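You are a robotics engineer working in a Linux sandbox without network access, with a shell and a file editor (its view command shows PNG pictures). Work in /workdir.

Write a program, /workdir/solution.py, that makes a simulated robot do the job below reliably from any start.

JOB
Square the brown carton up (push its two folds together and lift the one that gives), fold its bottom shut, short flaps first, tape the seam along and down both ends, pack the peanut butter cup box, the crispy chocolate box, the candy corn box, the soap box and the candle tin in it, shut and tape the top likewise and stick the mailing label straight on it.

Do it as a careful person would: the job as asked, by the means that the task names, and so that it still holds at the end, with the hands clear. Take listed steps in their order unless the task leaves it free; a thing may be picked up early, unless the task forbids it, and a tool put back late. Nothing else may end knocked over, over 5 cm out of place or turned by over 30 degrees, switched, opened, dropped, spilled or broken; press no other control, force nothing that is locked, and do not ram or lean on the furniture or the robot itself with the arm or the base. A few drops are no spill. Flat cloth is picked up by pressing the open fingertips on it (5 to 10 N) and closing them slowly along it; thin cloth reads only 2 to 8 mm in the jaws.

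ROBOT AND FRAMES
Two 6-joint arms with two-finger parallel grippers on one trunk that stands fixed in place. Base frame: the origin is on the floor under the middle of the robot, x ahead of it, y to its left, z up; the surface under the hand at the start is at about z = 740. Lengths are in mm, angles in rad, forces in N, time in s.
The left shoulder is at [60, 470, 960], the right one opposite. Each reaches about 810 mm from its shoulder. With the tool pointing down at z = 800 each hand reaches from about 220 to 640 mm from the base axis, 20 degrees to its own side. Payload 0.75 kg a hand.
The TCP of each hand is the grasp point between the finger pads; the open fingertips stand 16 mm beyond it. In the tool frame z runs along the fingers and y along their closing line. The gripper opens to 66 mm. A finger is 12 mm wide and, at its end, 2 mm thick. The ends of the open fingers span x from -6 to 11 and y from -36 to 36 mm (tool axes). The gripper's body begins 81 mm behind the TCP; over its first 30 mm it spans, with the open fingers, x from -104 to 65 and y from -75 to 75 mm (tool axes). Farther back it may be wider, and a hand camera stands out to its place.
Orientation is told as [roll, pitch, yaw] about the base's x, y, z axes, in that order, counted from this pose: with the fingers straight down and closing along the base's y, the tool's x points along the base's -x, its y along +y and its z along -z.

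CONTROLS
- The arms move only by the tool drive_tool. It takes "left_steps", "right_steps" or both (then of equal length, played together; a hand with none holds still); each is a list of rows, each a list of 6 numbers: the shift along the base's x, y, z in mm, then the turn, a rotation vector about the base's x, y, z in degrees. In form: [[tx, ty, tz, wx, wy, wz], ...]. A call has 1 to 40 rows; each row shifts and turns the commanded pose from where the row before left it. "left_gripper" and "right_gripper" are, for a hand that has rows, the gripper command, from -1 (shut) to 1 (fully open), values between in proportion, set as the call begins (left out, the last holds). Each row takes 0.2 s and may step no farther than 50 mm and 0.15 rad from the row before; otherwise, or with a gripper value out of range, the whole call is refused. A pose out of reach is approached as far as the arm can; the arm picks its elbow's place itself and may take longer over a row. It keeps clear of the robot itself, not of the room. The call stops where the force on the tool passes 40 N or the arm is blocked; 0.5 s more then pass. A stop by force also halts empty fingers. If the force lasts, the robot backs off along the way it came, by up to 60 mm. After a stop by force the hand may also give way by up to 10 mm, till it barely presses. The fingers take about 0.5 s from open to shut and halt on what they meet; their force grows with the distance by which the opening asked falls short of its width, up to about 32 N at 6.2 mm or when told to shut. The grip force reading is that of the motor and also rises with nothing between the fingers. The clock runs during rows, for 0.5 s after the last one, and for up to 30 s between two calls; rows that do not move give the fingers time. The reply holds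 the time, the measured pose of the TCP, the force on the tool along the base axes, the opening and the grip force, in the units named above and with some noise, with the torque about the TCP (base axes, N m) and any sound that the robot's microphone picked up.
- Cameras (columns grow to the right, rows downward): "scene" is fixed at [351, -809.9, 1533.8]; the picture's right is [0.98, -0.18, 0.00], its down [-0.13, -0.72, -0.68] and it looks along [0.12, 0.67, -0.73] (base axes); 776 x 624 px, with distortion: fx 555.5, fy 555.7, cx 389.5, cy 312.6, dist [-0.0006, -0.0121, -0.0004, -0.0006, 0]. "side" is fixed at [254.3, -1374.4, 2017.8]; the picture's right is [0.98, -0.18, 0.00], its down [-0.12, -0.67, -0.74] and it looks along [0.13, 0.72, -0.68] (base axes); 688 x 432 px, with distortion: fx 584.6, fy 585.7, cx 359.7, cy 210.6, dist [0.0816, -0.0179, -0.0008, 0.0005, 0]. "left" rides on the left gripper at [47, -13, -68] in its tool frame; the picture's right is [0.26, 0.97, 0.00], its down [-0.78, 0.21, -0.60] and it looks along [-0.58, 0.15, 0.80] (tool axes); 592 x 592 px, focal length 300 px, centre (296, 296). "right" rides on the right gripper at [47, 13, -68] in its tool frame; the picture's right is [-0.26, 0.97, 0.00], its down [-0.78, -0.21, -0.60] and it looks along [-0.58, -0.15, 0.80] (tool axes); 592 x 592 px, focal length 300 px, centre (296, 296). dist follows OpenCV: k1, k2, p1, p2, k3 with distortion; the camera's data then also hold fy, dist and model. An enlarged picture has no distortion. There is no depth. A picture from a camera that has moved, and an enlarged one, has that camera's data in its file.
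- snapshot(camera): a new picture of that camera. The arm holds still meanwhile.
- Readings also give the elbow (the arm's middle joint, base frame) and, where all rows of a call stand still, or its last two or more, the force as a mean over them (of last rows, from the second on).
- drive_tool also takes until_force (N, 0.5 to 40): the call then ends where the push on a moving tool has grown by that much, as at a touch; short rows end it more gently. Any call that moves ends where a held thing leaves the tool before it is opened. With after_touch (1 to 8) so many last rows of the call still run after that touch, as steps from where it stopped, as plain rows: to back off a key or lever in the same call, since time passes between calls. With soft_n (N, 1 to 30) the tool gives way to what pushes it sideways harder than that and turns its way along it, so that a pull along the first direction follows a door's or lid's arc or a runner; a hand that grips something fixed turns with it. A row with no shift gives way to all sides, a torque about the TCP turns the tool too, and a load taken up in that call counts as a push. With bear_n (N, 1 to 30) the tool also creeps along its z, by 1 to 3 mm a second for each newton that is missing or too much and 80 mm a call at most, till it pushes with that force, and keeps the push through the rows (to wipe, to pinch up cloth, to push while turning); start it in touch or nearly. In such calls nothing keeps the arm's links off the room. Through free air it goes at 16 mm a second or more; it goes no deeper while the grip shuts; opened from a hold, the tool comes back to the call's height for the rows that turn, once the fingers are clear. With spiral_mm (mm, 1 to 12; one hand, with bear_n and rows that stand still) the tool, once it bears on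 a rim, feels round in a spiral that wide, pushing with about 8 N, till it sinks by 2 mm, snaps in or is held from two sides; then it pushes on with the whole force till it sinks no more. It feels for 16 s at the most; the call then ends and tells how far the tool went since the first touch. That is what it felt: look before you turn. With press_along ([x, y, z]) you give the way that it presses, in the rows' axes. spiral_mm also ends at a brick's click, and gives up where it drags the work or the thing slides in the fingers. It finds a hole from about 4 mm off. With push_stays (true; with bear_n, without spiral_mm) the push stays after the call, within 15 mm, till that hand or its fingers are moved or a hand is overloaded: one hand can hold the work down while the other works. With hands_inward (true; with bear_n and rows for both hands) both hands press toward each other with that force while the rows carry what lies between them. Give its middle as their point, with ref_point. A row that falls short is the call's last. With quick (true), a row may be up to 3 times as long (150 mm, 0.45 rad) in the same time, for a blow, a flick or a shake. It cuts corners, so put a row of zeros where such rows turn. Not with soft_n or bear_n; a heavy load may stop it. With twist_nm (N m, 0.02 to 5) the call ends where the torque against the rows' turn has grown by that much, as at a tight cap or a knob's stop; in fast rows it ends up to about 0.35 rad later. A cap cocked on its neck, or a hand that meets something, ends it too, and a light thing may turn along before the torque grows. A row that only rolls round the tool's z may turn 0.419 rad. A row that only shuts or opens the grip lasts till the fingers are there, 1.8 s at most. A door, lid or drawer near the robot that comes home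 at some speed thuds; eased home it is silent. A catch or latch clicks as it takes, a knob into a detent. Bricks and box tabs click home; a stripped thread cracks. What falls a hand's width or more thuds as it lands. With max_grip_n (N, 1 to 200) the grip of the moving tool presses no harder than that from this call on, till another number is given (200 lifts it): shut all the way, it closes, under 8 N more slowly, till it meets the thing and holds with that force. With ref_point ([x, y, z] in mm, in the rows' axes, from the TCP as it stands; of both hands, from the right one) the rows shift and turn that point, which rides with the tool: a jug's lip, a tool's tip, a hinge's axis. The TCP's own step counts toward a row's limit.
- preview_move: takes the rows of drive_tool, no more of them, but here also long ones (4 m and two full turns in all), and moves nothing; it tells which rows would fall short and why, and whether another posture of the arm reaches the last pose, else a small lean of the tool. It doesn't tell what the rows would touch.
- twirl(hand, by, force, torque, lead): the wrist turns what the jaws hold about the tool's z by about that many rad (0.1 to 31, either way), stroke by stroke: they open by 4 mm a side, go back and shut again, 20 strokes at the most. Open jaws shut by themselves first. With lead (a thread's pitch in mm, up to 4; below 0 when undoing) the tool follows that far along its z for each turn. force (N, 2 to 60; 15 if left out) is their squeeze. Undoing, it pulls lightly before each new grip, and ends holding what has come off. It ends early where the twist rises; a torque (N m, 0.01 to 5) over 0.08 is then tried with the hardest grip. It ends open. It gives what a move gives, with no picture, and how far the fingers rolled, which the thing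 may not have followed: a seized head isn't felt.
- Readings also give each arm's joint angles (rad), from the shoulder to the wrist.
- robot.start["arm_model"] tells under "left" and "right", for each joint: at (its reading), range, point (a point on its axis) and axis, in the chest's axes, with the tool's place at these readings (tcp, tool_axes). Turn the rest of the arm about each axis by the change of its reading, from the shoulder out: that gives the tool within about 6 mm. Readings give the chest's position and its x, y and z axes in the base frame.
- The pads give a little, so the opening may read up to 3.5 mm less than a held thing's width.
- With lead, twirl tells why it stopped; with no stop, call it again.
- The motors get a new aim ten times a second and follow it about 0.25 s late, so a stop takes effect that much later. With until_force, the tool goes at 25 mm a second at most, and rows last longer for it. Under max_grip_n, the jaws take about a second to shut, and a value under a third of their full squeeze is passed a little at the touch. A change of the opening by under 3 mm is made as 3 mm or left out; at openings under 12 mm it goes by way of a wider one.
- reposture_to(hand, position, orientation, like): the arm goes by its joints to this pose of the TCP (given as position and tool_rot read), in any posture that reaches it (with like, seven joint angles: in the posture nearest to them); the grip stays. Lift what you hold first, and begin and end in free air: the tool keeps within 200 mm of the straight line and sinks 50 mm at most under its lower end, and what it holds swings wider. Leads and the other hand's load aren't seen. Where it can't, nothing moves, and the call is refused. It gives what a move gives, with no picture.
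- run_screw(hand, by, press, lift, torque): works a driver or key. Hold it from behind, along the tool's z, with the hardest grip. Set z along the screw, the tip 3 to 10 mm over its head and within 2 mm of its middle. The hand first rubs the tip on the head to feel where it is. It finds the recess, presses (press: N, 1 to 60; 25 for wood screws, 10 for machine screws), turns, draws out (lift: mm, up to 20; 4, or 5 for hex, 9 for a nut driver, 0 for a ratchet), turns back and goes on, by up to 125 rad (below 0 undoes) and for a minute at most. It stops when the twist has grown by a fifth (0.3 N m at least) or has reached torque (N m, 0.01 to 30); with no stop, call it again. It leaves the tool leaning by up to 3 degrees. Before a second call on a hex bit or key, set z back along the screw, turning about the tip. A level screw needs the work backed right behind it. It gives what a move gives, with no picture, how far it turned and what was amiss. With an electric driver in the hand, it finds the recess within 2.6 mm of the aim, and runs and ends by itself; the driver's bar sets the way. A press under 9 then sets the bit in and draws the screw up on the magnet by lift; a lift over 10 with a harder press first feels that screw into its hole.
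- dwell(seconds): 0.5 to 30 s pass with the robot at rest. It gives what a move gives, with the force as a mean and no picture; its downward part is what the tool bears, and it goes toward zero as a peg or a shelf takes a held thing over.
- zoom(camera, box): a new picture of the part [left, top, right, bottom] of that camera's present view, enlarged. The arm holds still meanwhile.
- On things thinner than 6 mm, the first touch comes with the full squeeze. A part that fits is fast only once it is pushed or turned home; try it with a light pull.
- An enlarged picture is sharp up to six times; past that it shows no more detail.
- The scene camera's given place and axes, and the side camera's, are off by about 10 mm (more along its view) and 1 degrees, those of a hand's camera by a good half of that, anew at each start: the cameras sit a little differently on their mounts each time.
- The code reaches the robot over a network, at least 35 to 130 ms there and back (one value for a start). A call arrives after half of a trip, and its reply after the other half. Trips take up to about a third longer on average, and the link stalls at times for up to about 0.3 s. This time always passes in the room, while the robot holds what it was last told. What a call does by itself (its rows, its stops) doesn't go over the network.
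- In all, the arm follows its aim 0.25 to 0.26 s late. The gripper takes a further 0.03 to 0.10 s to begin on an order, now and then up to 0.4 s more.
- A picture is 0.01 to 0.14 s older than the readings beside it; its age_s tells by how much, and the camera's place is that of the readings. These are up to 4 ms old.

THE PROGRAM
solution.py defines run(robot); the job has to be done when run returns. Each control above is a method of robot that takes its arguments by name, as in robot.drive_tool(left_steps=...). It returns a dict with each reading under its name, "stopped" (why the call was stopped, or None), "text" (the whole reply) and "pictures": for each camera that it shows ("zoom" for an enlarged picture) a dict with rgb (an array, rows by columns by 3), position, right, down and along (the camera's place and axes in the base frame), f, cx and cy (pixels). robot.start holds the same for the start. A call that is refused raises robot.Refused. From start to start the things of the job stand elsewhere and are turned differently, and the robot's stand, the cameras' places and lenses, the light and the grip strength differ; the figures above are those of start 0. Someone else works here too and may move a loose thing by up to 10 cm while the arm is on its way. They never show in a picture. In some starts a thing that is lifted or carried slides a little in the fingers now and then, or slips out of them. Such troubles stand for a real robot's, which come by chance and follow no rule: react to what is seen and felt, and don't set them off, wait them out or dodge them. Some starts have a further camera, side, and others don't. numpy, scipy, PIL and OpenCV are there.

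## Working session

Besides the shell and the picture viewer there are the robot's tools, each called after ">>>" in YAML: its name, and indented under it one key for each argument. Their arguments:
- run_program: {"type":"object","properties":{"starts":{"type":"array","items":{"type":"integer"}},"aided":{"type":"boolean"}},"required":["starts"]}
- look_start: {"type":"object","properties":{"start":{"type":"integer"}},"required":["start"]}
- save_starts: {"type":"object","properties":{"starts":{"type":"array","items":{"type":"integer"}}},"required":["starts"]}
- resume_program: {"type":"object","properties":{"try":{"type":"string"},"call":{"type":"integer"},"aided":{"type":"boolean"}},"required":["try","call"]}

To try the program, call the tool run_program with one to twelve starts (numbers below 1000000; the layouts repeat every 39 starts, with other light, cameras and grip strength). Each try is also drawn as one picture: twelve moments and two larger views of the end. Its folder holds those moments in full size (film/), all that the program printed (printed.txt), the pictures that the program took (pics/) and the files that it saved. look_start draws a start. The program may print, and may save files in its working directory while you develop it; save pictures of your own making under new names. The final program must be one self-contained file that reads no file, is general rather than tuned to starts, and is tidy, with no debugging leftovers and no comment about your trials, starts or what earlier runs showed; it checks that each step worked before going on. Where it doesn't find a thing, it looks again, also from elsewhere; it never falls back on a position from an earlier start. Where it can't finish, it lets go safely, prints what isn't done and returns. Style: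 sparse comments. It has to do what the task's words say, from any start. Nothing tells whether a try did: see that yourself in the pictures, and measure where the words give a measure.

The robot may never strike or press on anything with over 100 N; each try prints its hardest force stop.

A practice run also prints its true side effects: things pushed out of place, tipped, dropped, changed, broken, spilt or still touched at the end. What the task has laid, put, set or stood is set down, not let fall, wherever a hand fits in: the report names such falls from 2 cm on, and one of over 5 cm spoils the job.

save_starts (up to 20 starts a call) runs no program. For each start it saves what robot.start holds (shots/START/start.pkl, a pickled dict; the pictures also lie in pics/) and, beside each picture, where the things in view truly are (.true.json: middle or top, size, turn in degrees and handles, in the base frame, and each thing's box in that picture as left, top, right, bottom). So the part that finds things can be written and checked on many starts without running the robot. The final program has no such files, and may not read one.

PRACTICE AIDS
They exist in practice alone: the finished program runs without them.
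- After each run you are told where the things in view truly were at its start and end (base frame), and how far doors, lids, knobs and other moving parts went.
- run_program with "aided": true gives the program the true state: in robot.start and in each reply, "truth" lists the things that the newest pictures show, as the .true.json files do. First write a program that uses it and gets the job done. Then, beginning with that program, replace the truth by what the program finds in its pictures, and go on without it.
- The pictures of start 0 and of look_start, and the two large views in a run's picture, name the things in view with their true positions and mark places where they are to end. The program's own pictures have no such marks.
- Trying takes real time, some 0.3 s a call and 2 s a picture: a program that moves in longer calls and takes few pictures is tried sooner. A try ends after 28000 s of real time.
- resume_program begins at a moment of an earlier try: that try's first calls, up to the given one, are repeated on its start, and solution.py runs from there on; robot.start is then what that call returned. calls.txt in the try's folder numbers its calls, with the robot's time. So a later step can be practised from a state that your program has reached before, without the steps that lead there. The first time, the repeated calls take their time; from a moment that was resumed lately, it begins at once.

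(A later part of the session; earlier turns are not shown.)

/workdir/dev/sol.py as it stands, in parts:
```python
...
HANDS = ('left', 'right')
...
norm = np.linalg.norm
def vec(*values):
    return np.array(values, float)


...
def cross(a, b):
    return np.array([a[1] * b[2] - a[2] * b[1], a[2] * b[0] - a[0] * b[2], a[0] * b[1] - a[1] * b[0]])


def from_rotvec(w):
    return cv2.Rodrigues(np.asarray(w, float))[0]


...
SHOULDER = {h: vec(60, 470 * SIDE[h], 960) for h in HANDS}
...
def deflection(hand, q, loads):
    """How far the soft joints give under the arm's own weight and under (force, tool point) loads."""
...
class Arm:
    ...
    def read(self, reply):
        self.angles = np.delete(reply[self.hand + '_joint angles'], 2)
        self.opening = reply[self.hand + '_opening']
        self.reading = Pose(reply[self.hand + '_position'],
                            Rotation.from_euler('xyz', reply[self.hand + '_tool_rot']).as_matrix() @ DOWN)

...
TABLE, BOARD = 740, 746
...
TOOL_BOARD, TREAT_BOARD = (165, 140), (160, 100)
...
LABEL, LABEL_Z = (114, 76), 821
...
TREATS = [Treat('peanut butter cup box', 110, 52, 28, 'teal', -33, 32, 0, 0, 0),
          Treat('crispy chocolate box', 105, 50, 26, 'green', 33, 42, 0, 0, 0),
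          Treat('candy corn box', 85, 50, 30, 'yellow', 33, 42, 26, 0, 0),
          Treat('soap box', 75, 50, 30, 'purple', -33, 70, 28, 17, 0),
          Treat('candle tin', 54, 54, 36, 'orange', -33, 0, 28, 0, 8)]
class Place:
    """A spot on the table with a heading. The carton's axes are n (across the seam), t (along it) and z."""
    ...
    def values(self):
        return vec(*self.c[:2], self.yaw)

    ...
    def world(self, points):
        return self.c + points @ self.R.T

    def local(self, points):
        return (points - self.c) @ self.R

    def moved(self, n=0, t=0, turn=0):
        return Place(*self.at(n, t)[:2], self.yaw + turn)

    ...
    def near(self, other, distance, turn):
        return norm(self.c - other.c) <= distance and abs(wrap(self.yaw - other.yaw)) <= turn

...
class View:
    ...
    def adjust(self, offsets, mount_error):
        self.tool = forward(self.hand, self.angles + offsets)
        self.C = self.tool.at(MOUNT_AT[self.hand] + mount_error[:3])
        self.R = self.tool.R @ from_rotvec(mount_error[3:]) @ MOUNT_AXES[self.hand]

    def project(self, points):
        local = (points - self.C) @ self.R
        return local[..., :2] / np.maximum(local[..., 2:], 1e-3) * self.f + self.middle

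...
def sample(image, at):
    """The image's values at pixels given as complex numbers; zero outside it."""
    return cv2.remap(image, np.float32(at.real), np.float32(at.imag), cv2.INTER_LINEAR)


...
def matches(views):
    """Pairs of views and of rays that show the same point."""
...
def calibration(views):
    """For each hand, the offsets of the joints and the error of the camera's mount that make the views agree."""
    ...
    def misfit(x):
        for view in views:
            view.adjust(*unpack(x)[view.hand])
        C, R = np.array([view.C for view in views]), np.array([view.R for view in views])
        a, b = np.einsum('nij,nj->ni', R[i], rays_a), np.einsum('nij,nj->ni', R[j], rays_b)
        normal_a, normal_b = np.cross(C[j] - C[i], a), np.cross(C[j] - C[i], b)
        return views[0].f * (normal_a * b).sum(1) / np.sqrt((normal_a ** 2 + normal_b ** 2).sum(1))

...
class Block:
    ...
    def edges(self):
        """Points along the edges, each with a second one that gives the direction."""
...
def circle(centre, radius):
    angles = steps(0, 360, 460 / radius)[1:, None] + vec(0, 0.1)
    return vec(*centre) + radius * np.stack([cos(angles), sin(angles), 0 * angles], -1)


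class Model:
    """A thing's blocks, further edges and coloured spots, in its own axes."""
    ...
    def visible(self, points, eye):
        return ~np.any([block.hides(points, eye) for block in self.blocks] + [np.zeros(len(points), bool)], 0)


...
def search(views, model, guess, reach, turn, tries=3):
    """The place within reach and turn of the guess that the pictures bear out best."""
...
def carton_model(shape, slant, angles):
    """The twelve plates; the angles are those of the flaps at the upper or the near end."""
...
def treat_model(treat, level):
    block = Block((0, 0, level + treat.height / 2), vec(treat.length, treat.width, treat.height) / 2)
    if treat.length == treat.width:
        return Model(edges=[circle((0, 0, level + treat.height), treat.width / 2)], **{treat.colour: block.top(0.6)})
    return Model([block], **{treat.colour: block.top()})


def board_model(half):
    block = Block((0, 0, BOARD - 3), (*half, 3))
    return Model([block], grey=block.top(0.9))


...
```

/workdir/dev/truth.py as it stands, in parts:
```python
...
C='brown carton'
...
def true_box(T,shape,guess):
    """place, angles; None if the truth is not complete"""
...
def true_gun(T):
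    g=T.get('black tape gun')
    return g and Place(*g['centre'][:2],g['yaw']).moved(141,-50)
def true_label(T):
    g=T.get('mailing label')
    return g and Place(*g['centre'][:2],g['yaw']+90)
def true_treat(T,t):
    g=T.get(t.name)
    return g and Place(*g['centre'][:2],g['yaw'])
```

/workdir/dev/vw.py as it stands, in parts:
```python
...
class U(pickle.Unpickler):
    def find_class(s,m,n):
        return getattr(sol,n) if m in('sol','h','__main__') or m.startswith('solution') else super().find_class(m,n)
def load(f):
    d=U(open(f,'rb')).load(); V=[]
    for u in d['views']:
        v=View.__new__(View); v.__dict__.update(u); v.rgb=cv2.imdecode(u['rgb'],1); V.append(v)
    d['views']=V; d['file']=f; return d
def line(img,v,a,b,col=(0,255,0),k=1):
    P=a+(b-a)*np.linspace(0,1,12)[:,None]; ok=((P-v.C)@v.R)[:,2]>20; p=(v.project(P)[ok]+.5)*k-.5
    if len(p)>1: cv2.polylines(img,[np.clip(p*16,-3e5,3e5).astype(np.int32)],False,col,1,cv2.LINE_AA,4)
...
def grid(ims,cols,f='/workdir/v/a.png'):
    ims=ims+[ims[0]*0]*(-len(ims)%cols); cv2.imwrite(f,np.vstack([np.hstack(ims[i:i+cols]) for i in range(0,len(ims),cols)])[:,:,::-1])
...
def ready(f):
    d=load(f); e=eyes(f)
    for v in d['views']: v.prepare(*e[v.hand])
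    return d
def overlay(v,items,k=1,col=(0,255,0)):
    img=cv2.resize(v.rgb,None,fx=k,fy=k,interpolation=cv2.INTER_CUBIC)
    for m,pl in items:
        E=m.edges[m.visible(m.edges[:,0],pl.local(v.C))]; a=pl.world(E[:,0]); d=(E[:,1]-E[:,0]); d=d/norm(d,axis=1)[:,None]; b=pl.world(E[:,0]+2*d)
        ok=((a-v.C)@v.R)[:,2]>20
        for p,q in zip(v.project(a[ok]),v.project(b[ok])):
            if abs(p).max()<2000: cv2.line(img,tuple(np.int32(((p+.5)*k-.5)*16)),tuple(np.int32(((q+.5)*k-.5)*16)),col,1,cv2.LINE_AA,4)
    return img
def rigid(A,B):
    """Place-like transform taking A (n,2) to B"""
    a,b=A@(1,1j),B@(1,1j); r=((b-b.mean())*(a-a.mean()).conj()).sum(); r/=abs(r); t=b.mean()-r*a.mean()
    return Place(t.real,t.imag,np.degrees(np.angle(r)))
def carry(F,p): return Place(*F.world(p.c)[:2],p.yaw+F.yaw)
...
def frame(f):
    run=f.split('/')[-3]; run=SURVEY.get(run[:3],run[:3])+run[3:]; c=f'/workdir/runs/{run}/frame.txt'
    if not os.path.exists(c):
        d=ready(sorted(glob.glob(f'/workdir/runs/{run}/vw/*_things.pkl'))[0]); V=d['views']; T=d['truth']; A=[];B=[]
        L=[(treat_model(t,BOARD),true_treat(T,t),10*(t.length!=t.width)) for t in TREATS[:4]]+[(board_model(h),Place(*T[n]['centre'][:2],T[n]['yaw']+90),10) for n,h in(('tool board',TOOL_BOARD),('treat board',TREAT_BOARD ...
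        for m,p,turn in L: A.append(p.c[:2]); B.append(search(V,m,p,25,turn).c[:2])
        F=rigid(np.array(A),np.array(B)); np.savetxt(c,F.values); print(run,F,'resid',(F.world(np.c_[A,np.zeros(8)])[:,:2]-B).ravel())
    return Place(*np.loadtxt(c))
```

```bash
cd /workdir && cat > dev/cal2.py <<'E'
"""calibration experiments with edge sightings"""
from vw import *
def response(view,at,way,level=0):
    turn=way/way.conj(); lines=sample(view.lines[level],at/2**level).view(np.complex64)
    return (lines[...,0]/turn+lines[...,1]/turn**2).real/2
def sightings(view,model,place,reach=4):
    E=model.edges[model.visible(model.edges[:,0],place.local(view.C))]
    if not len(E): return np.zeros((0,3)),np.zeros(0,complex),np.zeros(0,complex)
    at=view.project(place.world(E[:,0]))@(1,1j); way=view.project(place.world(E[:,1]))@(1,1j)-at+1e-9; nrm=1j*way/abs(way)
    off=np.arange(-reach,reach+.01,.25); r=response(view,at[:,None]+nrm[:,None]*off,way[:,None])
    k=(r*np.exp(-(off/reach)**2/2)).argmax(1); ok=(r[np.arange(len(k)),k]>.55)&(k>0)&(k<len(off)-1)
    return E[ok,0],(at+nrm*off[k])[ok],nrm[ok]
def things(T):
    L=[(treat_model(t,BOARD),true_treat(T,t)) for t in TREATS]+[(board_model(h),Place(*T[n]['centre'][:2],T[n]['yaw']+90)) for n,h in(('tool board',TOOL_BOARD),('treat board',TREAT_BOARD))]+[(carton_model('flat',2,{}),true_box(T,'flat',None)[0]),(Model([Block((0,0,LABEL_Z),(57,38,.4))]),true_label(T))]
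    g=true_gun(T).moved(-104.5,59.5); L.append((Model(edges=[circle((0,0,799),54)]),g))
    return L
SP=np.r_[np.radians([1.5,.5,.5,3,1.5,1.5]),3,3,3,np.radians([.4]*3)]
class Cal:
    def __init__(s,f):
        s.d=ready(f); s.V=s.d['views']; s.L=things(s.d['truth']); s.F=frame(f); s.M=matches(s.V); s.f0=[v.f for v in s.V]
        s.start=[search(s.V,m,carry(s.F,p),12,3*(len(m.blocks)>0),1) for m,p in s.L]
        s.x0=np.concatenate([np.r_[o,m]/SP for o,m in calibration(s.V).values()])
        s.pix=[np.array([s.V[i].middle+s.V[i].f*r[:2]/r[2] for i,r in zip(I,R)]) for I,R in((s.M[0],s.M[2]),(s.M[1],s.M[3]))]
    def apply(s,x,extra):
        for v,f0 in zip(s.V,s.f0):
            k=HANDS.index(v.hand); p=x[12*k:12*k+12]*SP; off=p[:6].copy()
            e={n:w[k if len(w)>1 else 0] for n,w in extra.items()}
            if 'sag' in e: off+=deflection(v.hand,v.angles,[])*np.r_[0,e['sag'],0]
            if 'gain' in e: off+=(v.angles-vec(0,0,1.5,0,1.3,0))*e['gain']*.01
            v.adjust(off,p[6:]); v.f=f0*(1+.01*e['f'][0]) if 'f' in e else f0
            for n in('base','arm'):
                if n in e:
                    b=e[n]; R=from_rotvec(np.radians(b[3:])*.7); o=SHOULDER[v.hand] if n=='arm' else vec(0,0,960); v.C=o+R@(v.C-o)+b[:3]*5; v.R=R@v.R
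    def solve(s,shapes={},truth=False,edges=True):
        n=len(s.L); sizes=[int(np.prod(z)) for z in shapes.values()]
        def un(x):
            parts=np.split(x[24+3*n:],np.cumsum(sizes)[:-1]) if sizes else []
            return x[:24],[Place(*(p.values+d)) for p,d in zip(s.start,x[24:24+3*n].reshape(-1,3))],{k:p.reshape(z) for (k,z),p in zip(shapes.items(),parts)}
        x=np.r_[s.x0,np.zeros(3*n+sum(sizes))]; i,j=s.M[:2]
        def mis(x):
            c,pl,e=un(x); s.apply(c,e); V=s.V; C,R,f=np.array([v.C for v in V]),np.array([v.R for v in V]),np.array([v.f for v in V])
            ra,rb=[np.c_[(p-V[0].middle)/f[I,None],np.ones(len(I))] for p,I in zip(s.pix,(i,j))]; ra/=norm(ra,axis=1)[:,None]; rb/=norm(rb,axis=1)[:,None]
            a,b=np.einsum('nij,nj->ni',R[i],ra),np.einsum('nij,nj->ni',R[j],rb); na,nb=np.cross(C[j]-C[i],a),np.cross(C[j]-C[i],b)
            r=[300*(na*b).sum(1)/np.sqrt((na**2+nb**2).sum(1))]
            for v,k,P,at,nr in S: r.append(((v.project(pl[k].world(P))@(1,1j)-at)/nr).real)
            return np.concatenate(r)
        def prior(x):
            c,pl,e=un(x); r=[c,x[24+3*n:],x[24:24+3*n]*1e-3]
            if truth: r+=[(p.values-q.values)*(3,3,3*(len(m.blocks)>0))*truth for p,(m,q) in zip(pl,s.L)]
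            return np.concatenate(r)
        for scale in (1.5,1,.6,.4,.4):
            c,pl,e=un(x); s.apply(c,e)
            S=[(v,k,*[a[::2] for a in sightings(v,s.L[k][0],pl[k],3+2*(scale>1))]) for v in s.V for k in range(n)] if edges else []; S=[a for a in S if len(a[2])]
            w=.5/scale/(1+(mis(x)/scale)**2); x=least_squares(lambda x:np.r_[mis(x)*w,prior(x)],x,max_nfev=4).x
        r=mis(x); c,pl,e=un(x); a,b=r[:len(i)],r[len(i):]; F=rigid(np.array([q.c[:2] for m,q in s.L]),np.array([p.c[:2] for p in pl]))
        res=np.array([p.c-carry(F,q).c for p,(m,q) in zip(pl,s.L)])
        print(f'  {str(list(shapes)):24s} T{truth} sift {np.median(abs(a[abs(a)<2])):.3f} n{(abs(a)<.5).sum()} edge {np.median(abs(b)) if len(b) else 0:.3f} n{(abs(b)<.5).sum()}/{len(b)} frame {F} rms {res[:,:2].std():.2f}')
        print('       ',(c[:12]*np.r_[np.degrees(SP[:6]),3,3,3,.4,.4,.4]),(c[12:]*np.r_[np.degrees(SP[:6]),3,3,3,.4,.4,.4]),{k:v.round(2).tolist() for k,v in e.items()})
        return c,pl,e
if __name__=='__main__':
    for r in sys.argv[1:]:
        print(r); c=Cal(f'/workdir/runs/{r}/vw/020_things.pkl')
        c.solve(edges=False); c.solve(); c.solve(truth=3); c.solve({'base':(1,6)},3); c.solve({'f':(2,1)},3); c.solve({'sag':(2,4)},3); c.solve({'gain':(2,6)},3); c.solve({'arm':(2,6)},3)
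E
(time ./py dev/cal2.py 100_start3 > /tmp/o1.txt) 2>&1 | grep real & ./py dev/cal2.py 100_start8 > /tmp/o2.txt; wait; cat /tmp/o1.txt /tmp/o2.txt
```

```text
real	1m17.001s
100_start3
  []                       TFalse sift 0.182 n1195 edge 0.000 n0/0 frame (13.5, 1.6) turned 0.1 rms 2.73
        [-1.7 -0.5 -0.6  4.  -0.4  2.2 -2.8  5.   3.5  0.3  0.2 -0.2] [ 1.4 -0.2 -0.3 -3.3 -2.9  3.1 -2.2  0.1 -3.6  0.3 -0.3  0.2] {}
  []                       TFalse sift 0.194 n1158 edge 0.768 n1016/2850 frame (12.2, 1.1) turned 0.2 rms 2.24
        [-1.8 -0.5 -0.4  4.  -0.5  2.2 -3.2  4.7  3.8  0.3  0.3 -0.2] [ 1.4 -0.1 -0.3 -3.3 -2.9  3.2 -2.7 -0.4 -3.5  0.2 -0.2  0.2] {}
  []                       T3 sift 0.322 n857 edge 0.953 n858/2861 frame (0.0, -0.0) turned 0.0 rms 0.02
        [-1.2 -0.5  0.2  4.2 -0.5  2.4 -2.   8.2  3.3  0.6  0.2 -0.3] [ 1.8 -0.5  0.8 -3.  -2.7  3.6 -1.9 -1.2 -3.7  0.2 -0.5  0.3] {}
  ['base']                 T3 sift 0.178 n1192 edge 0.759 n1079/3031 frame (-0.0, 0.0) turned -0.0 rms 0.02
        [-1.7 -0.6 -0.4  4.  -0.5  2.2 -2.7  5.8  3.6  0.4  0.3 -0.2] [ 1.5 -0.3 -0.2 -3.3 -2.9  3.2 -2.5  0.1 -3.4  0.3 -0.3  0.2] {'base': [[-1.5, 0.44, 0.42, -0.15, 0.94, -0.45]]}
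  ['f']                    T3 sift 0.325 n850 edge 0.934 n901/2852 frame (0.0, -0.0) turned 0.0 rms 0.02
        [-1.2 -0.5  0.1  4.2 -0.4  2.4 -0.3  7.5  1.8  0.6  0.  -0.3] [ 1.8 -0.6  0.8 -2.9 -2.7  3.7 -2.5 -1.2 -3.3  0.3 -0.4  0.3] {'f': [[0.7], [-0.2]]}
  ['sag']                  T3 sift 0.278 n923 edge 0.936 n931/2892 frame (0.0, -0.0) turned 0.0 rms 0.02
        [-1.3 -0.8  0.1  4.3 -0.4  2.3 -1.7  7.4  4.   0.5  0.1 -0.3] [ 1.7 -0.9  0.4 -2.8 -2.6  3.4 -1.5 -1.2 -3.1  0.4 -0.6  0.3] {'sag': [[0.26, -0.12, 0.69, -0.87], [0.46, 0.62, 0.62, -0.86]]}
  ['gain']                 T3 sift 0.267 n947 edge 0.917 n917/2911 frame (0.0, -0.0) turned 0.0 rms 0.02
        [-1.6 -0.7 -0.1  4.3 -0.2  2.2 -0.9  7.   5.3  0.5  0.1 -0.3] [ 1.3 -0.8  0.5 -2.7 -2.4  3.3 -1.4 -0.7 -1.9  0.4 -0.4  0.2] {'gain': [[0.71, 1.04, 0.55, -0.56, 0.44, 0.01], [1.27, 1.12, 0.15, -0.54, 0.16, 0.1]]}
  ['arm']                  T3 sift 0.189 n1186 edge 0.766 n1069/2999 frame (-0.0, 0.0) turned -0.0 rms 0.03
        [-1.1 -0.5 -0.4  4.  -0.5  2.2 -2.7  5.8  3.5  0.4  0.3 -0.2] [ 1.1 -0.  -0.2 -3.3 -2.9  3.2 -2.7 -0.1 -3.5  0.3 -0.3  0.2] {'arm': [[-0.93, 0.56, 0.04, -0.37, 0.77, 0.33], [-1.88, 0.05, 0.31, 0.33, 0.6, 0.33]]}
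100_start8
  []                       TFalse sift 0.227 n571 edge 0.000 n0/0 frame (-7.4, -0.1) turned -1.6 rms 1.93
        [ 0.7 -0.2 -0.1  1.8 -2.  -3.8 -1.7  2.2 -1.7 -0.1 -0.1  0.2] [ 1.2  0.1 -0.  -5.   0.8 -1.1 -1.9 -2.5  2.   0.4 -0.1 -0.1] {}
  []                       TFalse sift 0.264 n522 edge 0.634 n914/2053 frame (-6.8, 0.5) turned -1.6 rms 1.74
        [ 1.1 -0.1 -0.   1.8 -2.1 -3.6 -2.   2.4 -2.  -0.1 -0.   0.2] [ 1.1  0.1  0.1 -4.4  0.9 -0.5 -0.6 -1.8  0.9  0.3 -0.  -0. ] {}
  []                       T3 sift 0.740 n232 edge 0.912 n659/2158 frame (0.0, -0.0) turned 0.0 rms 0.01
        [-0.2 -0.5  0.6  1.9 -1.8 -3.3  0.5  4.4 -1.5 -0.  -0.4  0.2] [ 1.8  0.8 -1.1 -4.9  0.5 -1.3 -5.3 -3.8  3.4  0.   0.3 -0.1] {}
  ['base']                 T3 sift 0.279 n529 edge 0.723 n843/2108 frame (-0.0, 0.0) turned -0.0 rms 0.01
        [ 0.7 -0.1 -0.1  1.8 -2.  -3.7 -1.8  2.5 -1.9 -0.1 -0.1  0.2] [ 1.1  0.2 -0.2 -4.7  0.8 -1.  -1.5 -4.5  1.9  0.1  0.  -0. ] {'base': [[0.81, 0.11, 0.18, 0.15, 0.27, 1.87]]}
  ['f']                    T3 sift 0.687 n271 edge 0.941 n666/2183 frame (0.0, -0.0) turned 0.0 rms 0.01
        [-0.2 -0.5  0.6  1.9 -1.8 -3.3 -0.1  4.4 -0.9 -0.1 -0.4  0.2] [ 1.8  0.7 -1.1 -4.9  0.5 -1.4 -4.7 -4.   3.   0.1  0.3 -0.1] {'f': [[-0.42], [0.63]]}
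  ['sag']                  T3 sift 0.529 n348 edge 0.969 n690/2181 frame (0.0, -0.0) turned -0.0 rms 0.01
        [-0.3 -1.   0.5  1.9 -2.  -3.4 -0.3  4.  -2.1 -0.1 -0.3  0.2] [ 1.8  1.2 -0.9 -5.1  0.6 -1.4 -5.3 -4.7  3.  -0.2  0.3 -0. ] {'sag': [[0.32, 1.07, 0.08, -0.46], [-0.26, -1.44, -0.32, 1.54]]}
  ['gain']                 T3 sift 0.356 n455 edge 0.819 n730/2166 frame (0.0, 0.0) turned -0.0 rms 0.01
        [-0.8 -1.2  0.9  1.9 -1.8 -3.6 -0.9  2.1 -0.3 -0.2 -0.1  0.2] [ 1.9  0.6 -1.  -5.   0.5 -1.4 -5.7 -5.2  4.8 -0.2  0.3 -0. ] {'gain': [[1.12, 1.16, 0.27, -0.33, 0.12, 0.08], [-0.49, -0.56, -0.11, -0.1, -0.9, -0.24]]}
  ['arm']                  T3 sift 0.282 n531 edge 0.717 n874/2169 frame (-0.0, 0.0) turned -0.0 rms 0.01
        [-0.5 -0.1 -0.   1.8 -2.  -3.7 -1.5  2.8 -2.1 -0.  -0.1  0.2] [ 1.7 -0.  -0.5 -4.9  1.  -1.3 -1.6 -6.   1.9 -0.  -0.1 -0. ] {'arm': [[-1.27, 0.23, 0.38, 0.13, 0.31, 0.16], [2.26, 0.71, -0.15, -0.04, 0.86, 0.54]]}
```

```bash
cd /workdir && cat > /tmp/a.py <<'E'
from cal2 import *
c=Cal('/workdir/runs/100_start3/vw/020_things.pkl'); x,pl,e=c.solve({'base':(1,6)},1); c.apply(x,e)
for k,(m,q) in enumerate(c.L):
    R=[]
    for v in c.V:
        P,at,nr=sightings(v,m,pl[k],3)
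        if len(P): R+=list(((v.project(pl[k].world(P))@(1,1j)-at)/nr).real)
    print(k,len(R),np.median(np.abs(R)).round(2))
items=[(m,p) for (m,q),p in zip(c.L,pl)]
def crop(i,p,r=65):
    v=c.V[i]; u=np.clip(v.project(p).round().astype(int),r,592-r); return overlay(v,items,5)[(u[1]-r)*5:(u[1]+r)*5,(u[0]-r)*5:(u[0]+r)*5]
fl=pl[7]
grid([crop(4,fl.at(90,205,745)),crop(4,fl.at(90,35,750)),crop(5,fl.at(90,-205,750)),crop(8,pl[3].at(z=770)),crop(1,pl[5].at(-165,140,746)),crop(3,pl[8].at(-57,38,821))],3)
E
./py /tmp/a.py
```

```text
  ['base']                 T1 sift 0.182 n1188 edge 0.726 n1211/3024 frame (0.0, 0.0) turned -0.0 rms 0.16
        [-1.7 -0.6 -0.5  4.  -0.5  2.2 -2.8  6.   3.3  0.4  0.3 -0.2] [ 1.5 -0.3 -0.2 -3.3 -2.9  3.2 -2.5  0.  -3.2  0.3 -0.3  0.2] {'base': [[-1.5, 0.33, 0.56, -0.11, 1.1, -0.41]]}
0 376 0.75
1 253 0.5
2 293 0.75
3 208 1.0
4 116 0.5
5 630 0.25
6 834 0.75
7 2751 1.0
8 309 0.5
9 269 0.75
```

View /workdir/v/a.png

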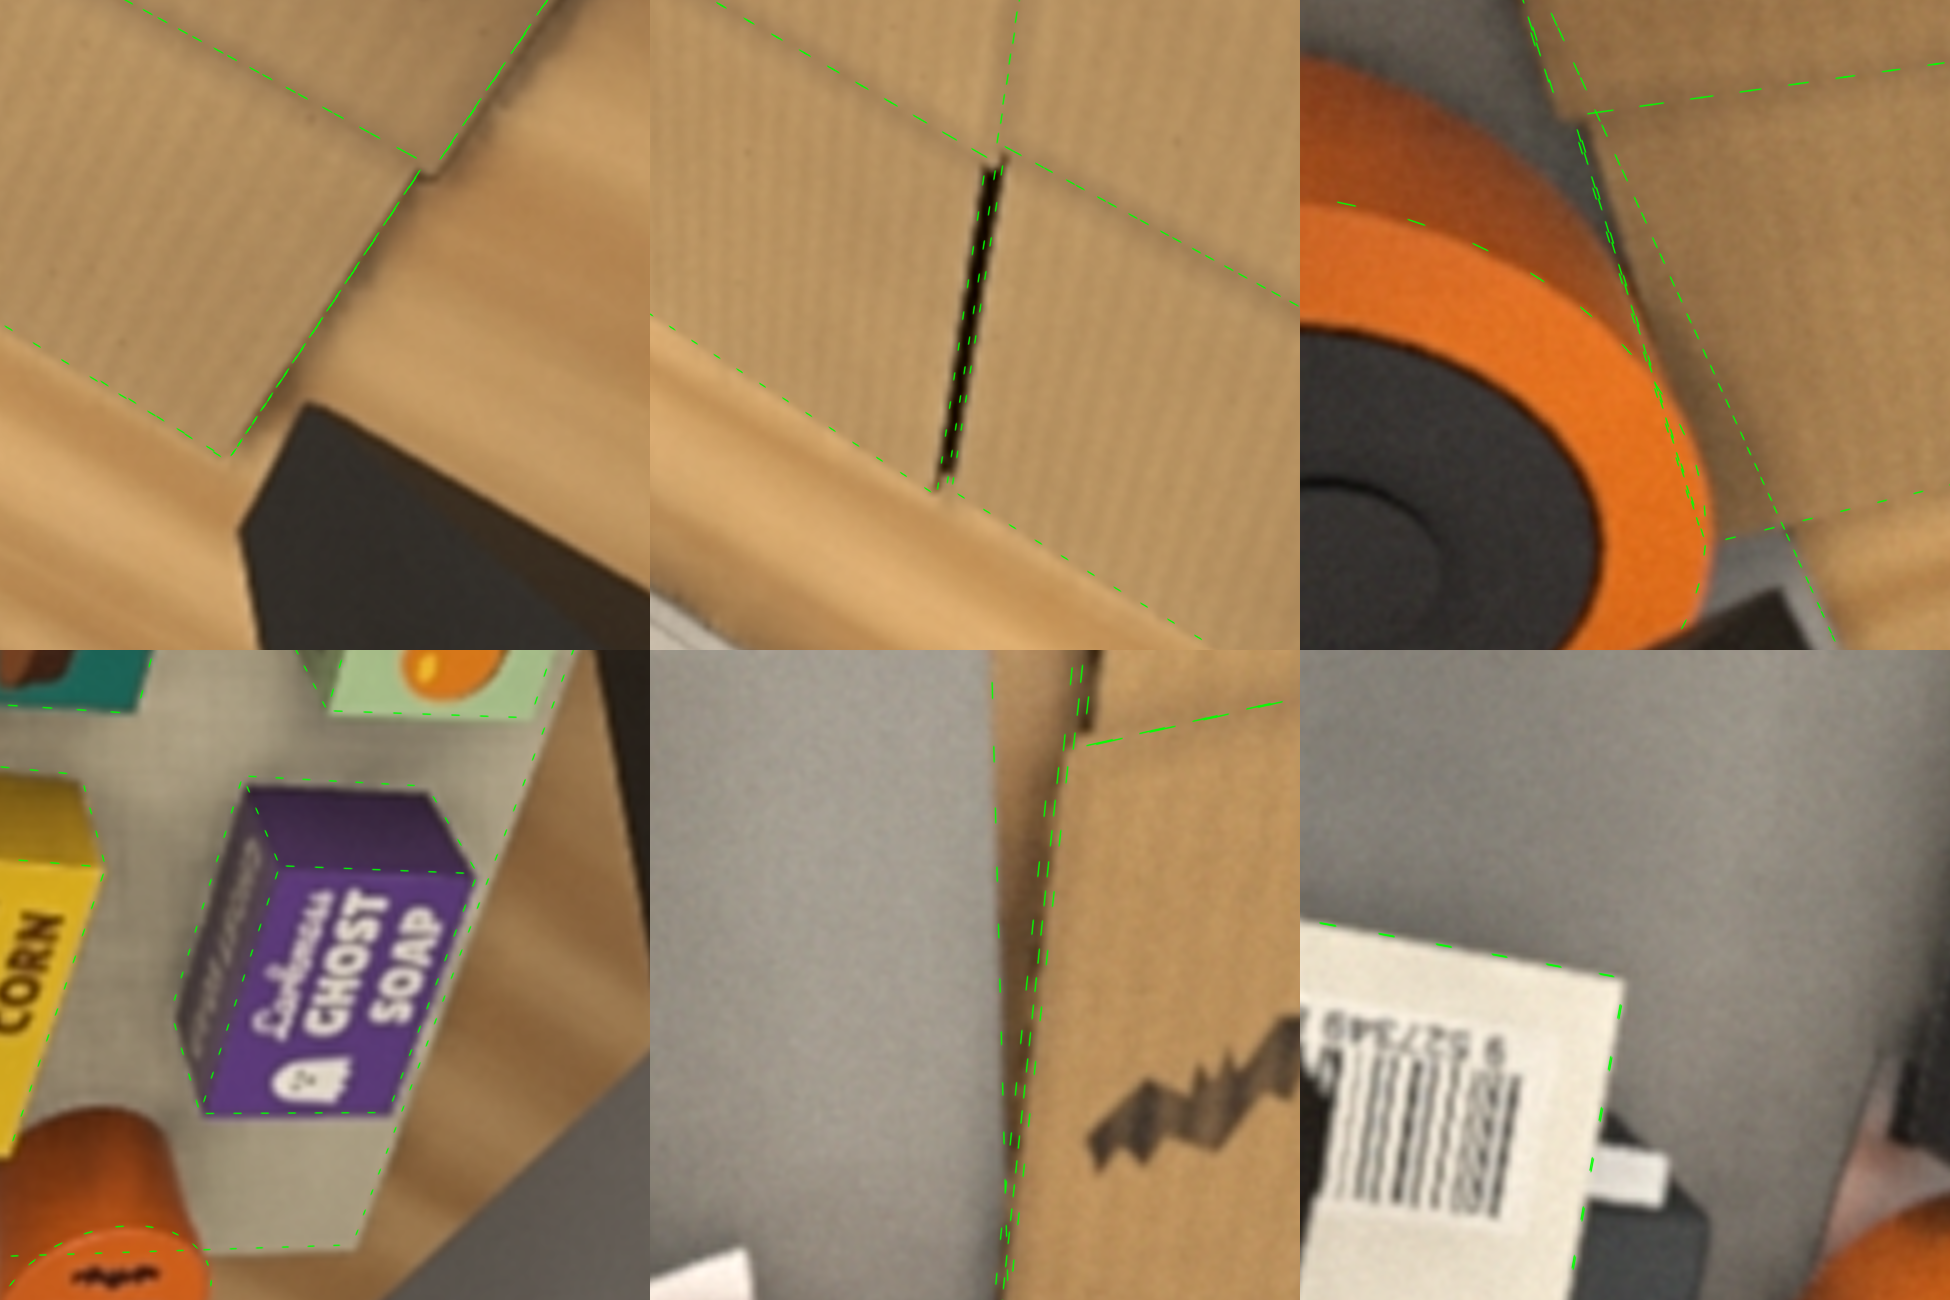

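```bash
cd /workdir && cat > /tmp/a.py <<'E'
from vw import *
ims=[]
for r in ('100_start3','100_start8','099_start35'):
    d=load(f'runs/{r}/vw/020_things.pkl')
    for h in HANDS:
        V=[v for v in d['views'] if v.hand==h]; v=V[0]
        img=np.uint8(np.median([u.rgb for u in V],axis=0)); img=np.uint8(255*(img/255)**.6); k=2
        img=cv2.resize(img,None,fx=k,fy=k,interpolation=cv2.INTER_CUBIC)
        for s in (1,-1):
            P=[(-1,33,16),(9,33,16),(9,34.5,16),(-1,34.5,16)]
            for a,b in list(zip(P,P[1:]+P[:1]))+[((9,33,16),(24,38,-38)),((-1,33,16),(-27,39,-55))]:
                line(img,v,v.tool.at(vec(*a)*(1,s,1)),v.tool.at(vec(*b)*(1,s,1)),(0,255,0),k)
        ims.append(img[330:760,200:1080] if h=='left' else img[330:760,104:984])
grid(ims,2)
E
./py /tmp/a.py
```

```text
(no output)
```

View /workdir/v/a.png

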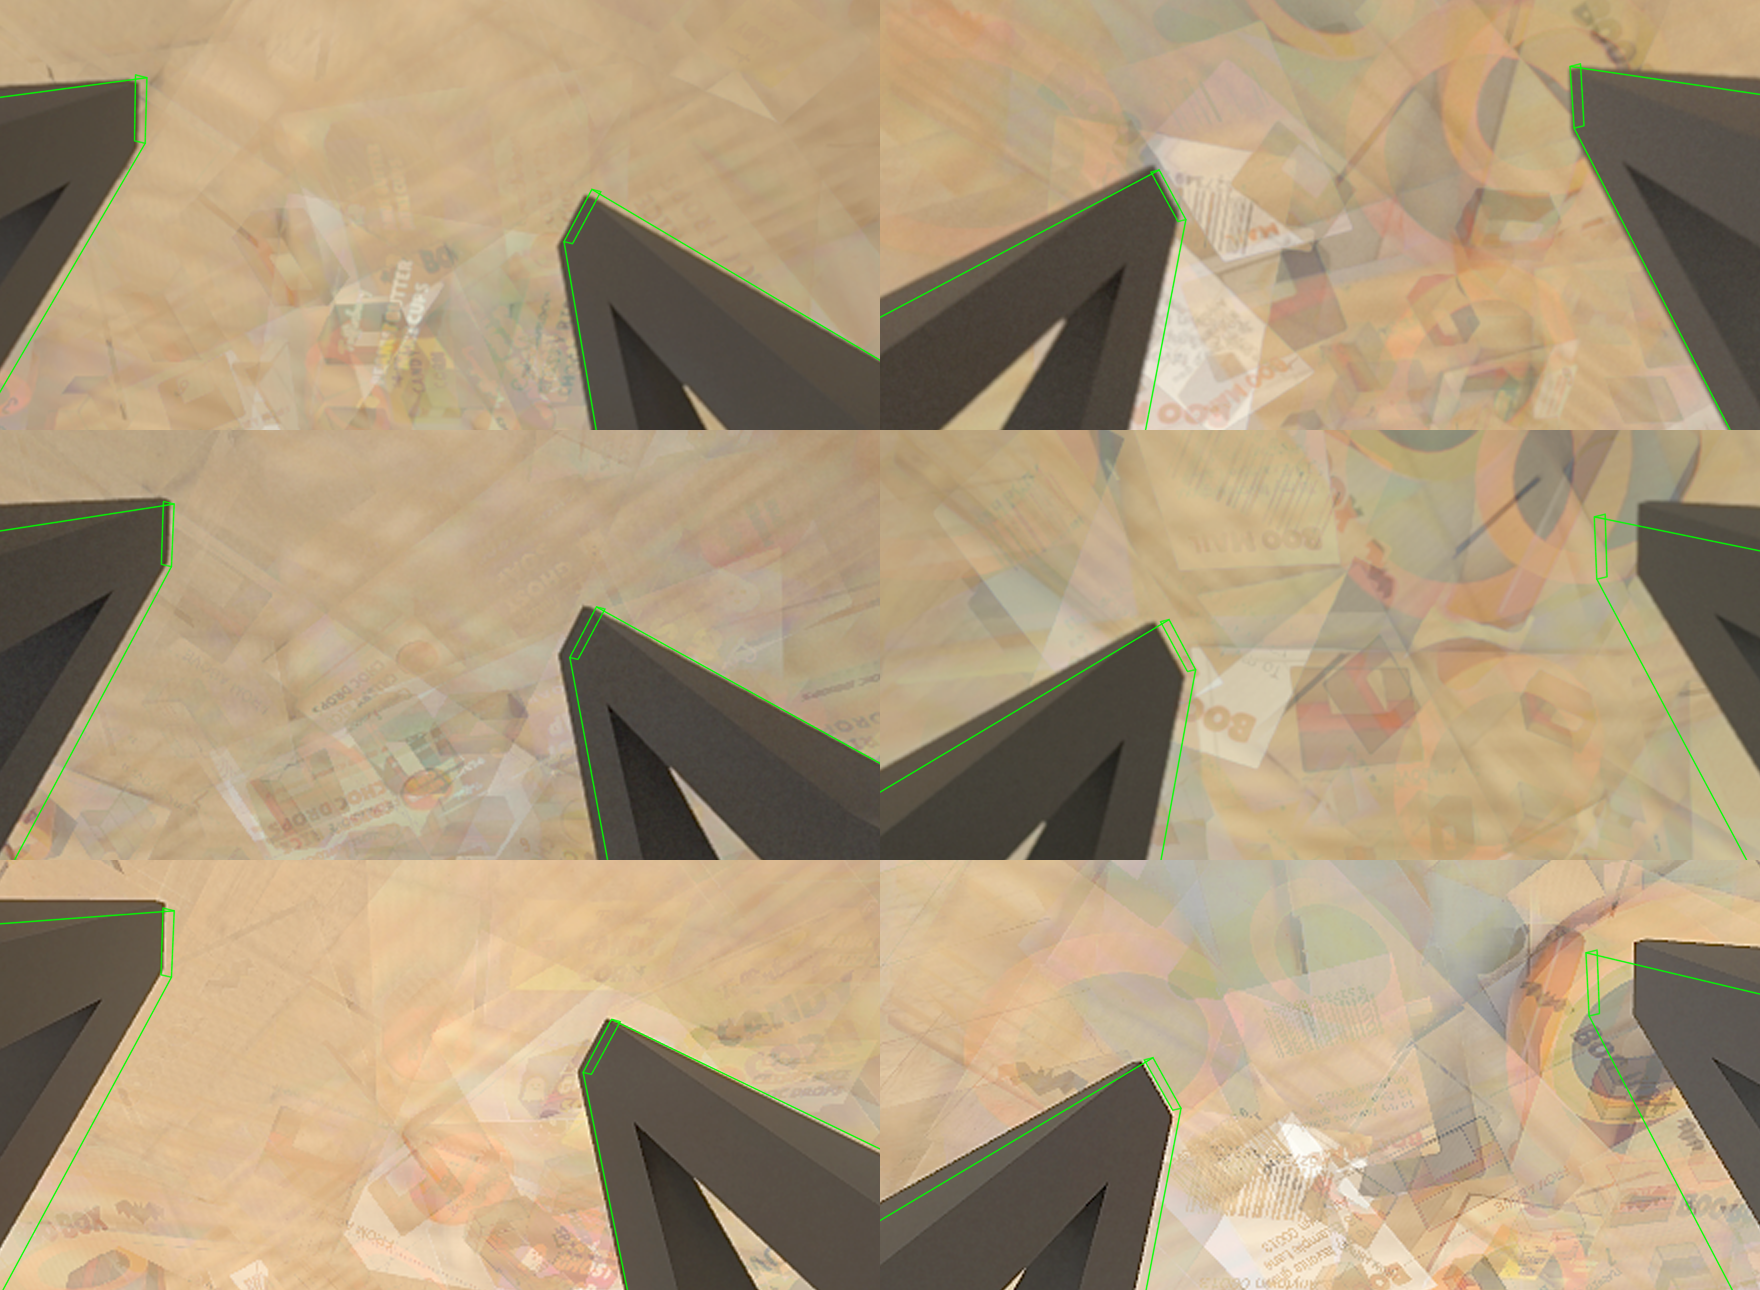

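```bash
cd /workdir && python3 - <<'E'
s=open('dev/cal2.py').read()
s=s.replace("3,3,3,np.radians([.4]*3)]\nclass","6,6,6,np.radians([.6]*3)]\nSP0=SP\nTIPS=vec([-1,33,16],[9,33,16],[9,34.5,16],[-1,34.5,16])\ndef tipdata(V):\n    bright=np.sort([v.rgb.max(2) for v in V],axis=0)[-2]; dark=cv2.medianBlur(np.uint8(bright<.45*np.percentile(bright,75)),5); pix=np.argwhere(dark)[:,::-1]@(1,1j); v=V[0]; out=[]\n    for s in(1,-1):\n        a,b=v.project(v.tool.p+vec([4,33*s,16],[0,40*s,-20])@v.tool.R.T)@(1,1j); d=(a-b)/abs(a-b)*np.exp(1j*np.radians([-45,-15,15,45])); near=pix[abs(pix-a)<70]\n        out.append((v,s,d,(near[:,None]/d).real.max(0)))\n    return out\ndef tipres(v,s,d,h,T=None): return ((v.project(v.tool.p+((TIPS if T is None else T)*(1,s,1))@v.tool.R.T)@(1,1j))[:,None]/d).real.max(0)-h\nclass")
s=s.replace("        s.x0=","        s.tips=sum([tipdata([v for v in s.V if v.hand==h]) for h in HANDS],[])\n        s.x0=")
s=s.replace("edges=True):","edges=True,tips=0):")
s=s.replace("            if truth: r+=","            if tips: s.apply(c,e); r+=[tipres(*t)*tips for t in s.tips]\n            if truth: r+=")
s=s.replace("np.degrees(SP[:6]),3,3,3,.4,.4,.4","np.degrees(SP[:6]),6,6,6,.6,.6,.6")
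s=s.replace("        return c,pl,e\nif","        s.apply(c,e); print('        tips',np.concatenate([tipres(*t) for t in s.tips]))\n        return c,pl,e\nif")
s=s[:s.index("        c.solve(edges=False)")]+"        c.solve({'base':(1,6)}); c.solve({'base':(1,6)},tips=1); c.solve({'base':(1,6),'f':(2,1)},tips=1)\n"
open('dev/cal2.py','w').write(s)
E
./py dev/cal2.py 100_start3 099_start35 067_start16 > /tmp/o1.txt & ./py dev/cal2.py 100_start8 100_start0 100_start13 > /tmp/o2.txt; wait; cat /tmp/o1.txt /tmp/o2.txt
```

```text
100_start3
  ['base']                 TFalse sift 0.183 n1182 edge 0.747 n1092/2918 frame (10.1, 1.5) turned 0.2 rms 1.85
        [-1.7 -0.6 -0.5  4.  -0.5  2.  -3.2  4.9  3.6  0.3  0.3 -0.4] [ 1.4 -0.2 -0.3 -3.3 -2.8  2.9 -2.7  0.2 -4.   0.3 -0.3  0.5] {'base': [[0.0, 0.0, 0.61, 0.21, 0.85, -0.0]]}
        tips [-2.4  1.4  4.3  5.9  5.9  7.9  6.8  2.9 -0.6  2.7  3.8  3.8 -2.2 -0.9  0.1  1.1]
  ['base']                 TFalse sift 0.186 n1185 edge 0.748 n1099/2922 frame (9.3, 0.3) turned 0.3 rms 1.62
        [-1.7 -0.7 -0.5  4.  -0.4  2.2 -3.1  5.3  3.5  0.3  0.3 -0.2] [ 1.4 -0.2 -0.4 -3.3 -2.8  4.  -2.3 -0.9 -4.2  0.3 -0.3 -0.7] {'base': [[-0.17, -0.13, 0.45, 0.14, 0.84, 0.2]]}
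        tips [-0.1  0.4  0.1 -0.4 -0.6  0.5  0.5 -0.4 -0.8  0.7  0.6  0.1 -0.9 -0.2  0.  -0.2]
  ['base', 'f']            TFalse sift 0.186 n1194 edge 0.753 n1092/2927 frame (8.8, 0.3) turned 0.4 rms 1.80
        [-1.7 -0.6 -0.5  4.  -0.5  2.2 -4.1  5.4  4.6  0.3  0.3 -0.2] [ 1.4 -0.2 -0.3 -3.4 -2.8  4.  -2.6 -0.8 -3.8  0.3 -0.3 -0.7] {'base': [[-0.25, -0.18, 0.6, 0.18, 0.88, 0.25]], 'f': [[-0.43], [-0.1]]}
        tips [-0.3  0.3  0.1 -0.3 -0.5  0.5  0.4 -0.5 -0.8  0.7  0.6  0.1 -0.9 -0.2  0.1 -0.1]
099_start35
  ['base']                 TFalse sift 0.226 n527 edge 0.519 n1199/2654 frame (8.7, 0.2) turned -0.2 rms 1.81
        [ 1.  -0.2 -0.2 -2.6 -2.2 -2.8 -6.4  2.2  0.1 -0.3 -0.5  0.4] [-0.1 -0.1 -0.2 -0.8 -2.   0.2 -2.4 -1.   5.6  0.2  0.   0. ] {'base': [[0.0, -0.0, 0.08, 0.05, 0.37, -0.0]]}
        tips [-2.9 -0.1  3.1  4.2  0.3  2.7  3.6  2.7 17.9 14.7  5.7 -4.6 -1.5  0.1  1.   0.5]
  ['base']                 TFalse sift 0.252 n517 edge 0.531 n1255/2729 frame (9.5, -1.1) turned 0.1 rms 1.40
        [ 1.1 -0.2 -0.2 -2.6 -2.1 -3.3 -6.8  3.3 -0.8 -0.2 -0.5  0.1] [-0.  -0.3 -0.1 -0.5 -2.2 -0.  -2.1 -3.5  8.5  0.1  0.   0.1] {'base': [[0.24, -0.57, -0.3, 0.17, 0.39, 0.52]]}
        tips [-0.6 -0.4  0.5  0.  -0.8  0.2  0.5 -0.4  0.1  0.5 -0.1 -0.2 -0.3  0.3  0.2 -0.6]
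  ['base', 'f']            TFalse sift 0.256 n517 edge 0.550 n1251/2720 frame (9.8, -0.7) turned 0.0 rms 1.43
        [ 1.  -0.3 -0.2 -2.6 -2.1 -3.4 -5.6  3.2 -1.9 -0.2 -0.5  0. ] [ 0.  -0.4 -0.1 -0.5 -2.1  0.  -1.8 -3.5  8.   0.2  0.   0. ] {'base': [[0.34, -0.5, -0.35, 0.15, 0.44, 0.44]], 'f': [[0.47], [0.16]]}
        tips [-0.4 -0.2  0.6  0.  -0.9  0.3  0.6 -0.3  0.   0.5 -0.1 -0.2 -0.3  0.3  0.1 -0.6]
067_start16
  ['base']                 TFalse sift 0.163 n1318 edge 0.490 n1569/3006 frame (1.0, 0.4) turned 0.1 rms 0.62
        [ 0.1  0.2 -0.  -0.6  0.   0.4 -3.7 -0.1  1.7  0.1  0.  -0.1] [-0.7  0.   0.   2.4 -0.5 -1.3 -1.6 -0.9  6.9 -0.1 -0.4 -0.2] {'base': [[-0.0, -0.0, -0.06, 0.11, -0.27, -0.0]]}
        tips [1.4 3.4 4.3 3.  2.2 3.3 3.8 1.6 1.3 4.1 4.9 3.8 3.7 4.6 3.1 1.4]
  ['base']                 TFalse sift 0.169 n1311 edge 0.497 n1537/3016 frame (0.4, 0.6) turned 0.1 rms 0.67
        [ 0.1  0.  -0.  -0.7  0.1  0.2 -3.7 -0.2  1.7  0.1  0.  -0.2] [-0.7 -0.2  0.1  2.4 -0.5 -1.2 -1.7 -0.9  6.8 -0.1 -0.3 -0.3] {'base': [[-0.13, 0.07, -0.36, 0.1, -0.3, -0.06]]}
        tips [ 0.3  0.6  0.7 -0.4 -0.8  0.   1.1  0.1 -0.2  0.7  0.3 -0.6 -0.3  0.5  0.   0.3]
  ['base', 'f']            TFalse sift 0.165 n1307 edge 0.497 n1536/3016 frame (0.2, 0.5) turned 0.1 rms 0.66
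        [ 0.1  0.  -0.  -0.7  0.   0.2 -4.  -0.2  2.1  0.1  0.  -0.2] [-0.7 -0.1  0.1  2.4 -0.5 -1.2 -2.  -0.9  7.  -0.1 -0.3 -0.3] {'base': [[-0.17, 0.06, -0.33, 0.11, -0.3, -0.06]], 'f': [[-0.16], [-0.11]]}
        tips [ 0.2  0.5  0.7 -0.4 -0.7  0.   1.  -0.  -0.2  0.7  0.3 -0.6 -0.3  0.5  0.   0.3]
100_start8
  ['base']                 TFalse sift 0.271 n521 edge 0.545 n928/2059 frame (-6.8, 0.6) turned -1.6 rms 1.70
        [ 1.1 -0.1  0.   1.8 -2.1 -3.3 -2.1  3.  -1.7 -0.   0.   0.5] [ 1.1  0.1  0.1 -4.5  0.8 -0.5 -0.9 -2.1  1.   0.3  0.  -0.1] {'base': [[-0.0, -0.0, 0.16, 0.13, 0.02, 0.0]]}
        tips [-2.3  0.8  3.4  4.4  0.7  2.6  3.5  2.5 21.6 18.6  8.7 -4.1  0.7  4.6  6.8  5.8]
  ['base']                 TFalse sift 0.308 n498 edge 0.667 n925/2171 frame (-4.3, 0.2) turned -1.2 rms 1.29
        [ 0.8 -0.2 -0.1  1.8 -2.  -4.  -1.8  3.8 -2.4  0.1  0.  -0. ] [ 1.2 -0.5  0.3 -4.7  0.9 -0.8 -1.9 -5.2  6.7  0.1 -0.3  0.1] {'base': [[0.19, -0.41, -0.08, 0.46, 0.33, 0.39]]}
        tips [-0.3  0.1  0.5  0.1 -0.7 -0.   0.4 -0.6  0.1  0.2  0.2 -0.4 -0.2  0.3  0.4  0.1]
  ['base', 'f']            TFalse sift 0.311 n485 edge 0.622 n954/2165 frame (-4.8, 0.6) turned -1.2 rms 1.35
        [ 0.8 -0.2 -0.   1.8 -2.1 -4.  -2.4  3.8 -1.7  0.1  0.1 -0.1] [ 1.2 -0.3  0.2 -4.6  0.8 -0.7 -4.4 -5.3  8.4  0.2 -0.1  0. ] {'base': [[0.0, -0.26, -0.02, 0.39, 0.24, 0.24]], 'f': [[-0.26], [-1.09]]}
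        tips [-0.4 -0.   0.5  0.1 -0.7 -0.   0.3 -0.6  0.   0.2  0.2 -0.3 -0.2  0.3  0.3  0. ]
100_start0
  ['base']                 TFalse sift 0.247 n636 edge 0.529 n1431/3117 frame (5.8, -0.2) turned -0.3 rms 0.84
        [-0.2  0.1 -0.   1.5 -2.1 -1.4  2.4  2.   1.4 -0.1  0.2  0.2] [ 1.8  0.2  0.1 -5.9 -1.7  1.   2.5  0.9 -8.4  0.4 -0.1  0.2] {'base': [[-0.0, 0.0, 0.05, -0.2, -0.06, 0.0]]}
        tips [ 1.   5.8  8.7  8.7  8.6  7.4  5.1  0.8  5.1  6.8  6.2  3.7  3.1  0.5 -2.9 -4.9]
  ['base']                 TFalse sift 0.245 n635 edge 0.525 n1456/3160 frame (3.7, -2.5) turned -0.2 rms 0.60
        [-0.2 -0.1  0.1  1.6 -2.2 -1.6  2.1  2.1  2.  -0.1  0.2  0. ] [ 1.8  0.2  0.2 -5.9 -1.6  1.3  2.9 -0.5 -8.9  0.3 -0.2 -0.2] {'base': [[-0.38, -0.24, -0.06, -0.31, -0.07, 0.11]]}
        tips [-0.3  0.2  0.3 -0.1 -0.2 -0.4  0.4  0.5  0.3  0.6  0.3 -0.4 -0.3  0.2  0.  -0. ]
  ['base', 'f']            TFalse sift 0.234 n631 edge 0.531 n1442/3154 frame (3.5, -2.3) turned -0.2 rms 0.59
        [-0.2 -0.1  0.1  1.6 -2.2 -1.6  2.   2.1  2.  -0.1  0.2 -0. ] [ 1.8  0.2  0.2 -5.9 -1.6  1.3  2.4 -0.4 -8.4  0.3 -0.2 -0.2] {'base': [[-0.42, -0.23, -0.05, -0.33, -0.1, 0.1]], 'f': [[-0.02], [-0.16]]}
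        tips [-0.1  0.3  0.4 -0.1 -0.2 -0.3  0.5  0.6  0.1  0.5  0.3 -0.3 -0.3  0.1 -0.1 -0.2]
100_start13
  ['base']                 TFalse sift 0.159 n1185 edge 0.586 n1490/3310 frame (3.4, 2.7) turned -0.6 rms 0.69
        [ 0.7 -0.2 -0.4 -0.6 -1.2  1.4  8.5 -2.1  0.  -0.8  0.4 -0.2] [-0.3 -0.3 -0.1 -0.2  0.4 -1.3  1.  -3.8  2.8  0.3  0.5 -0.2] {'base': [[0.0, -0.0, 0.47, 0.17, 0.67, -0.0]]}
        tips [ 1.6  5.4  7.1  6.6  8.8  8.6  7.   2.7 -0.5  1.1  1.7  2.1  0.6  0.4 -0.9 -1.6]
  ['base']                 TFalse sift 0.157 n1184 edge 0.619 n1415/3319 frame (2.9, 0.6) turned -0.4 rms 0.66
        [ 0.7 -0.3 -0.2 -0.6 -1.3  1.8  8.6 -1.7  0.8 -0.8  0.4  0.2] [-0.3 -0.3 -0.1 -0.2  0.4 -1.2  1.  -3.9  2.6  0.3  0.5 -0.3] {'base': [[-0.21, -0.18, 0.09, 0.02, 0.39, 0.15]]}
        tips [-0.   0.4  0.1 -0.6  0.2 -0.2  0.6  0.2 -0.5 -0.1 -0.1  0.1 -0.2  0.2 -0.4 -0.7]
  ['base', 'f']            TFalse sift 0.154 n1183 edge 0.643 n1397/3318 frame (2.8, 0.5) turned -0.3 rms 0.71
        [ 0.7 -0.3 -0.2 -0.6 -1.4  1.9  8.1 -1.5  1.3 -0.8  0.5  0.2] [-0.3 -0.3 -0.2 -0.2  0.4 -1.3  1.3 -3.7  2.3  0.3  0.5 -0.3] {'base': [[-0.22, -0.26, 0.11, 0.06, 0.41, 0.21]], 'f': [[-0.23], [0.14]]}
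        tips [-0.1  0.3  0.  -0.5  0.3 -0.2  0.5  0.1 -0.5 -0.  -0.1  0.1 -0.2  0.2 -0.3 -0.6]
```

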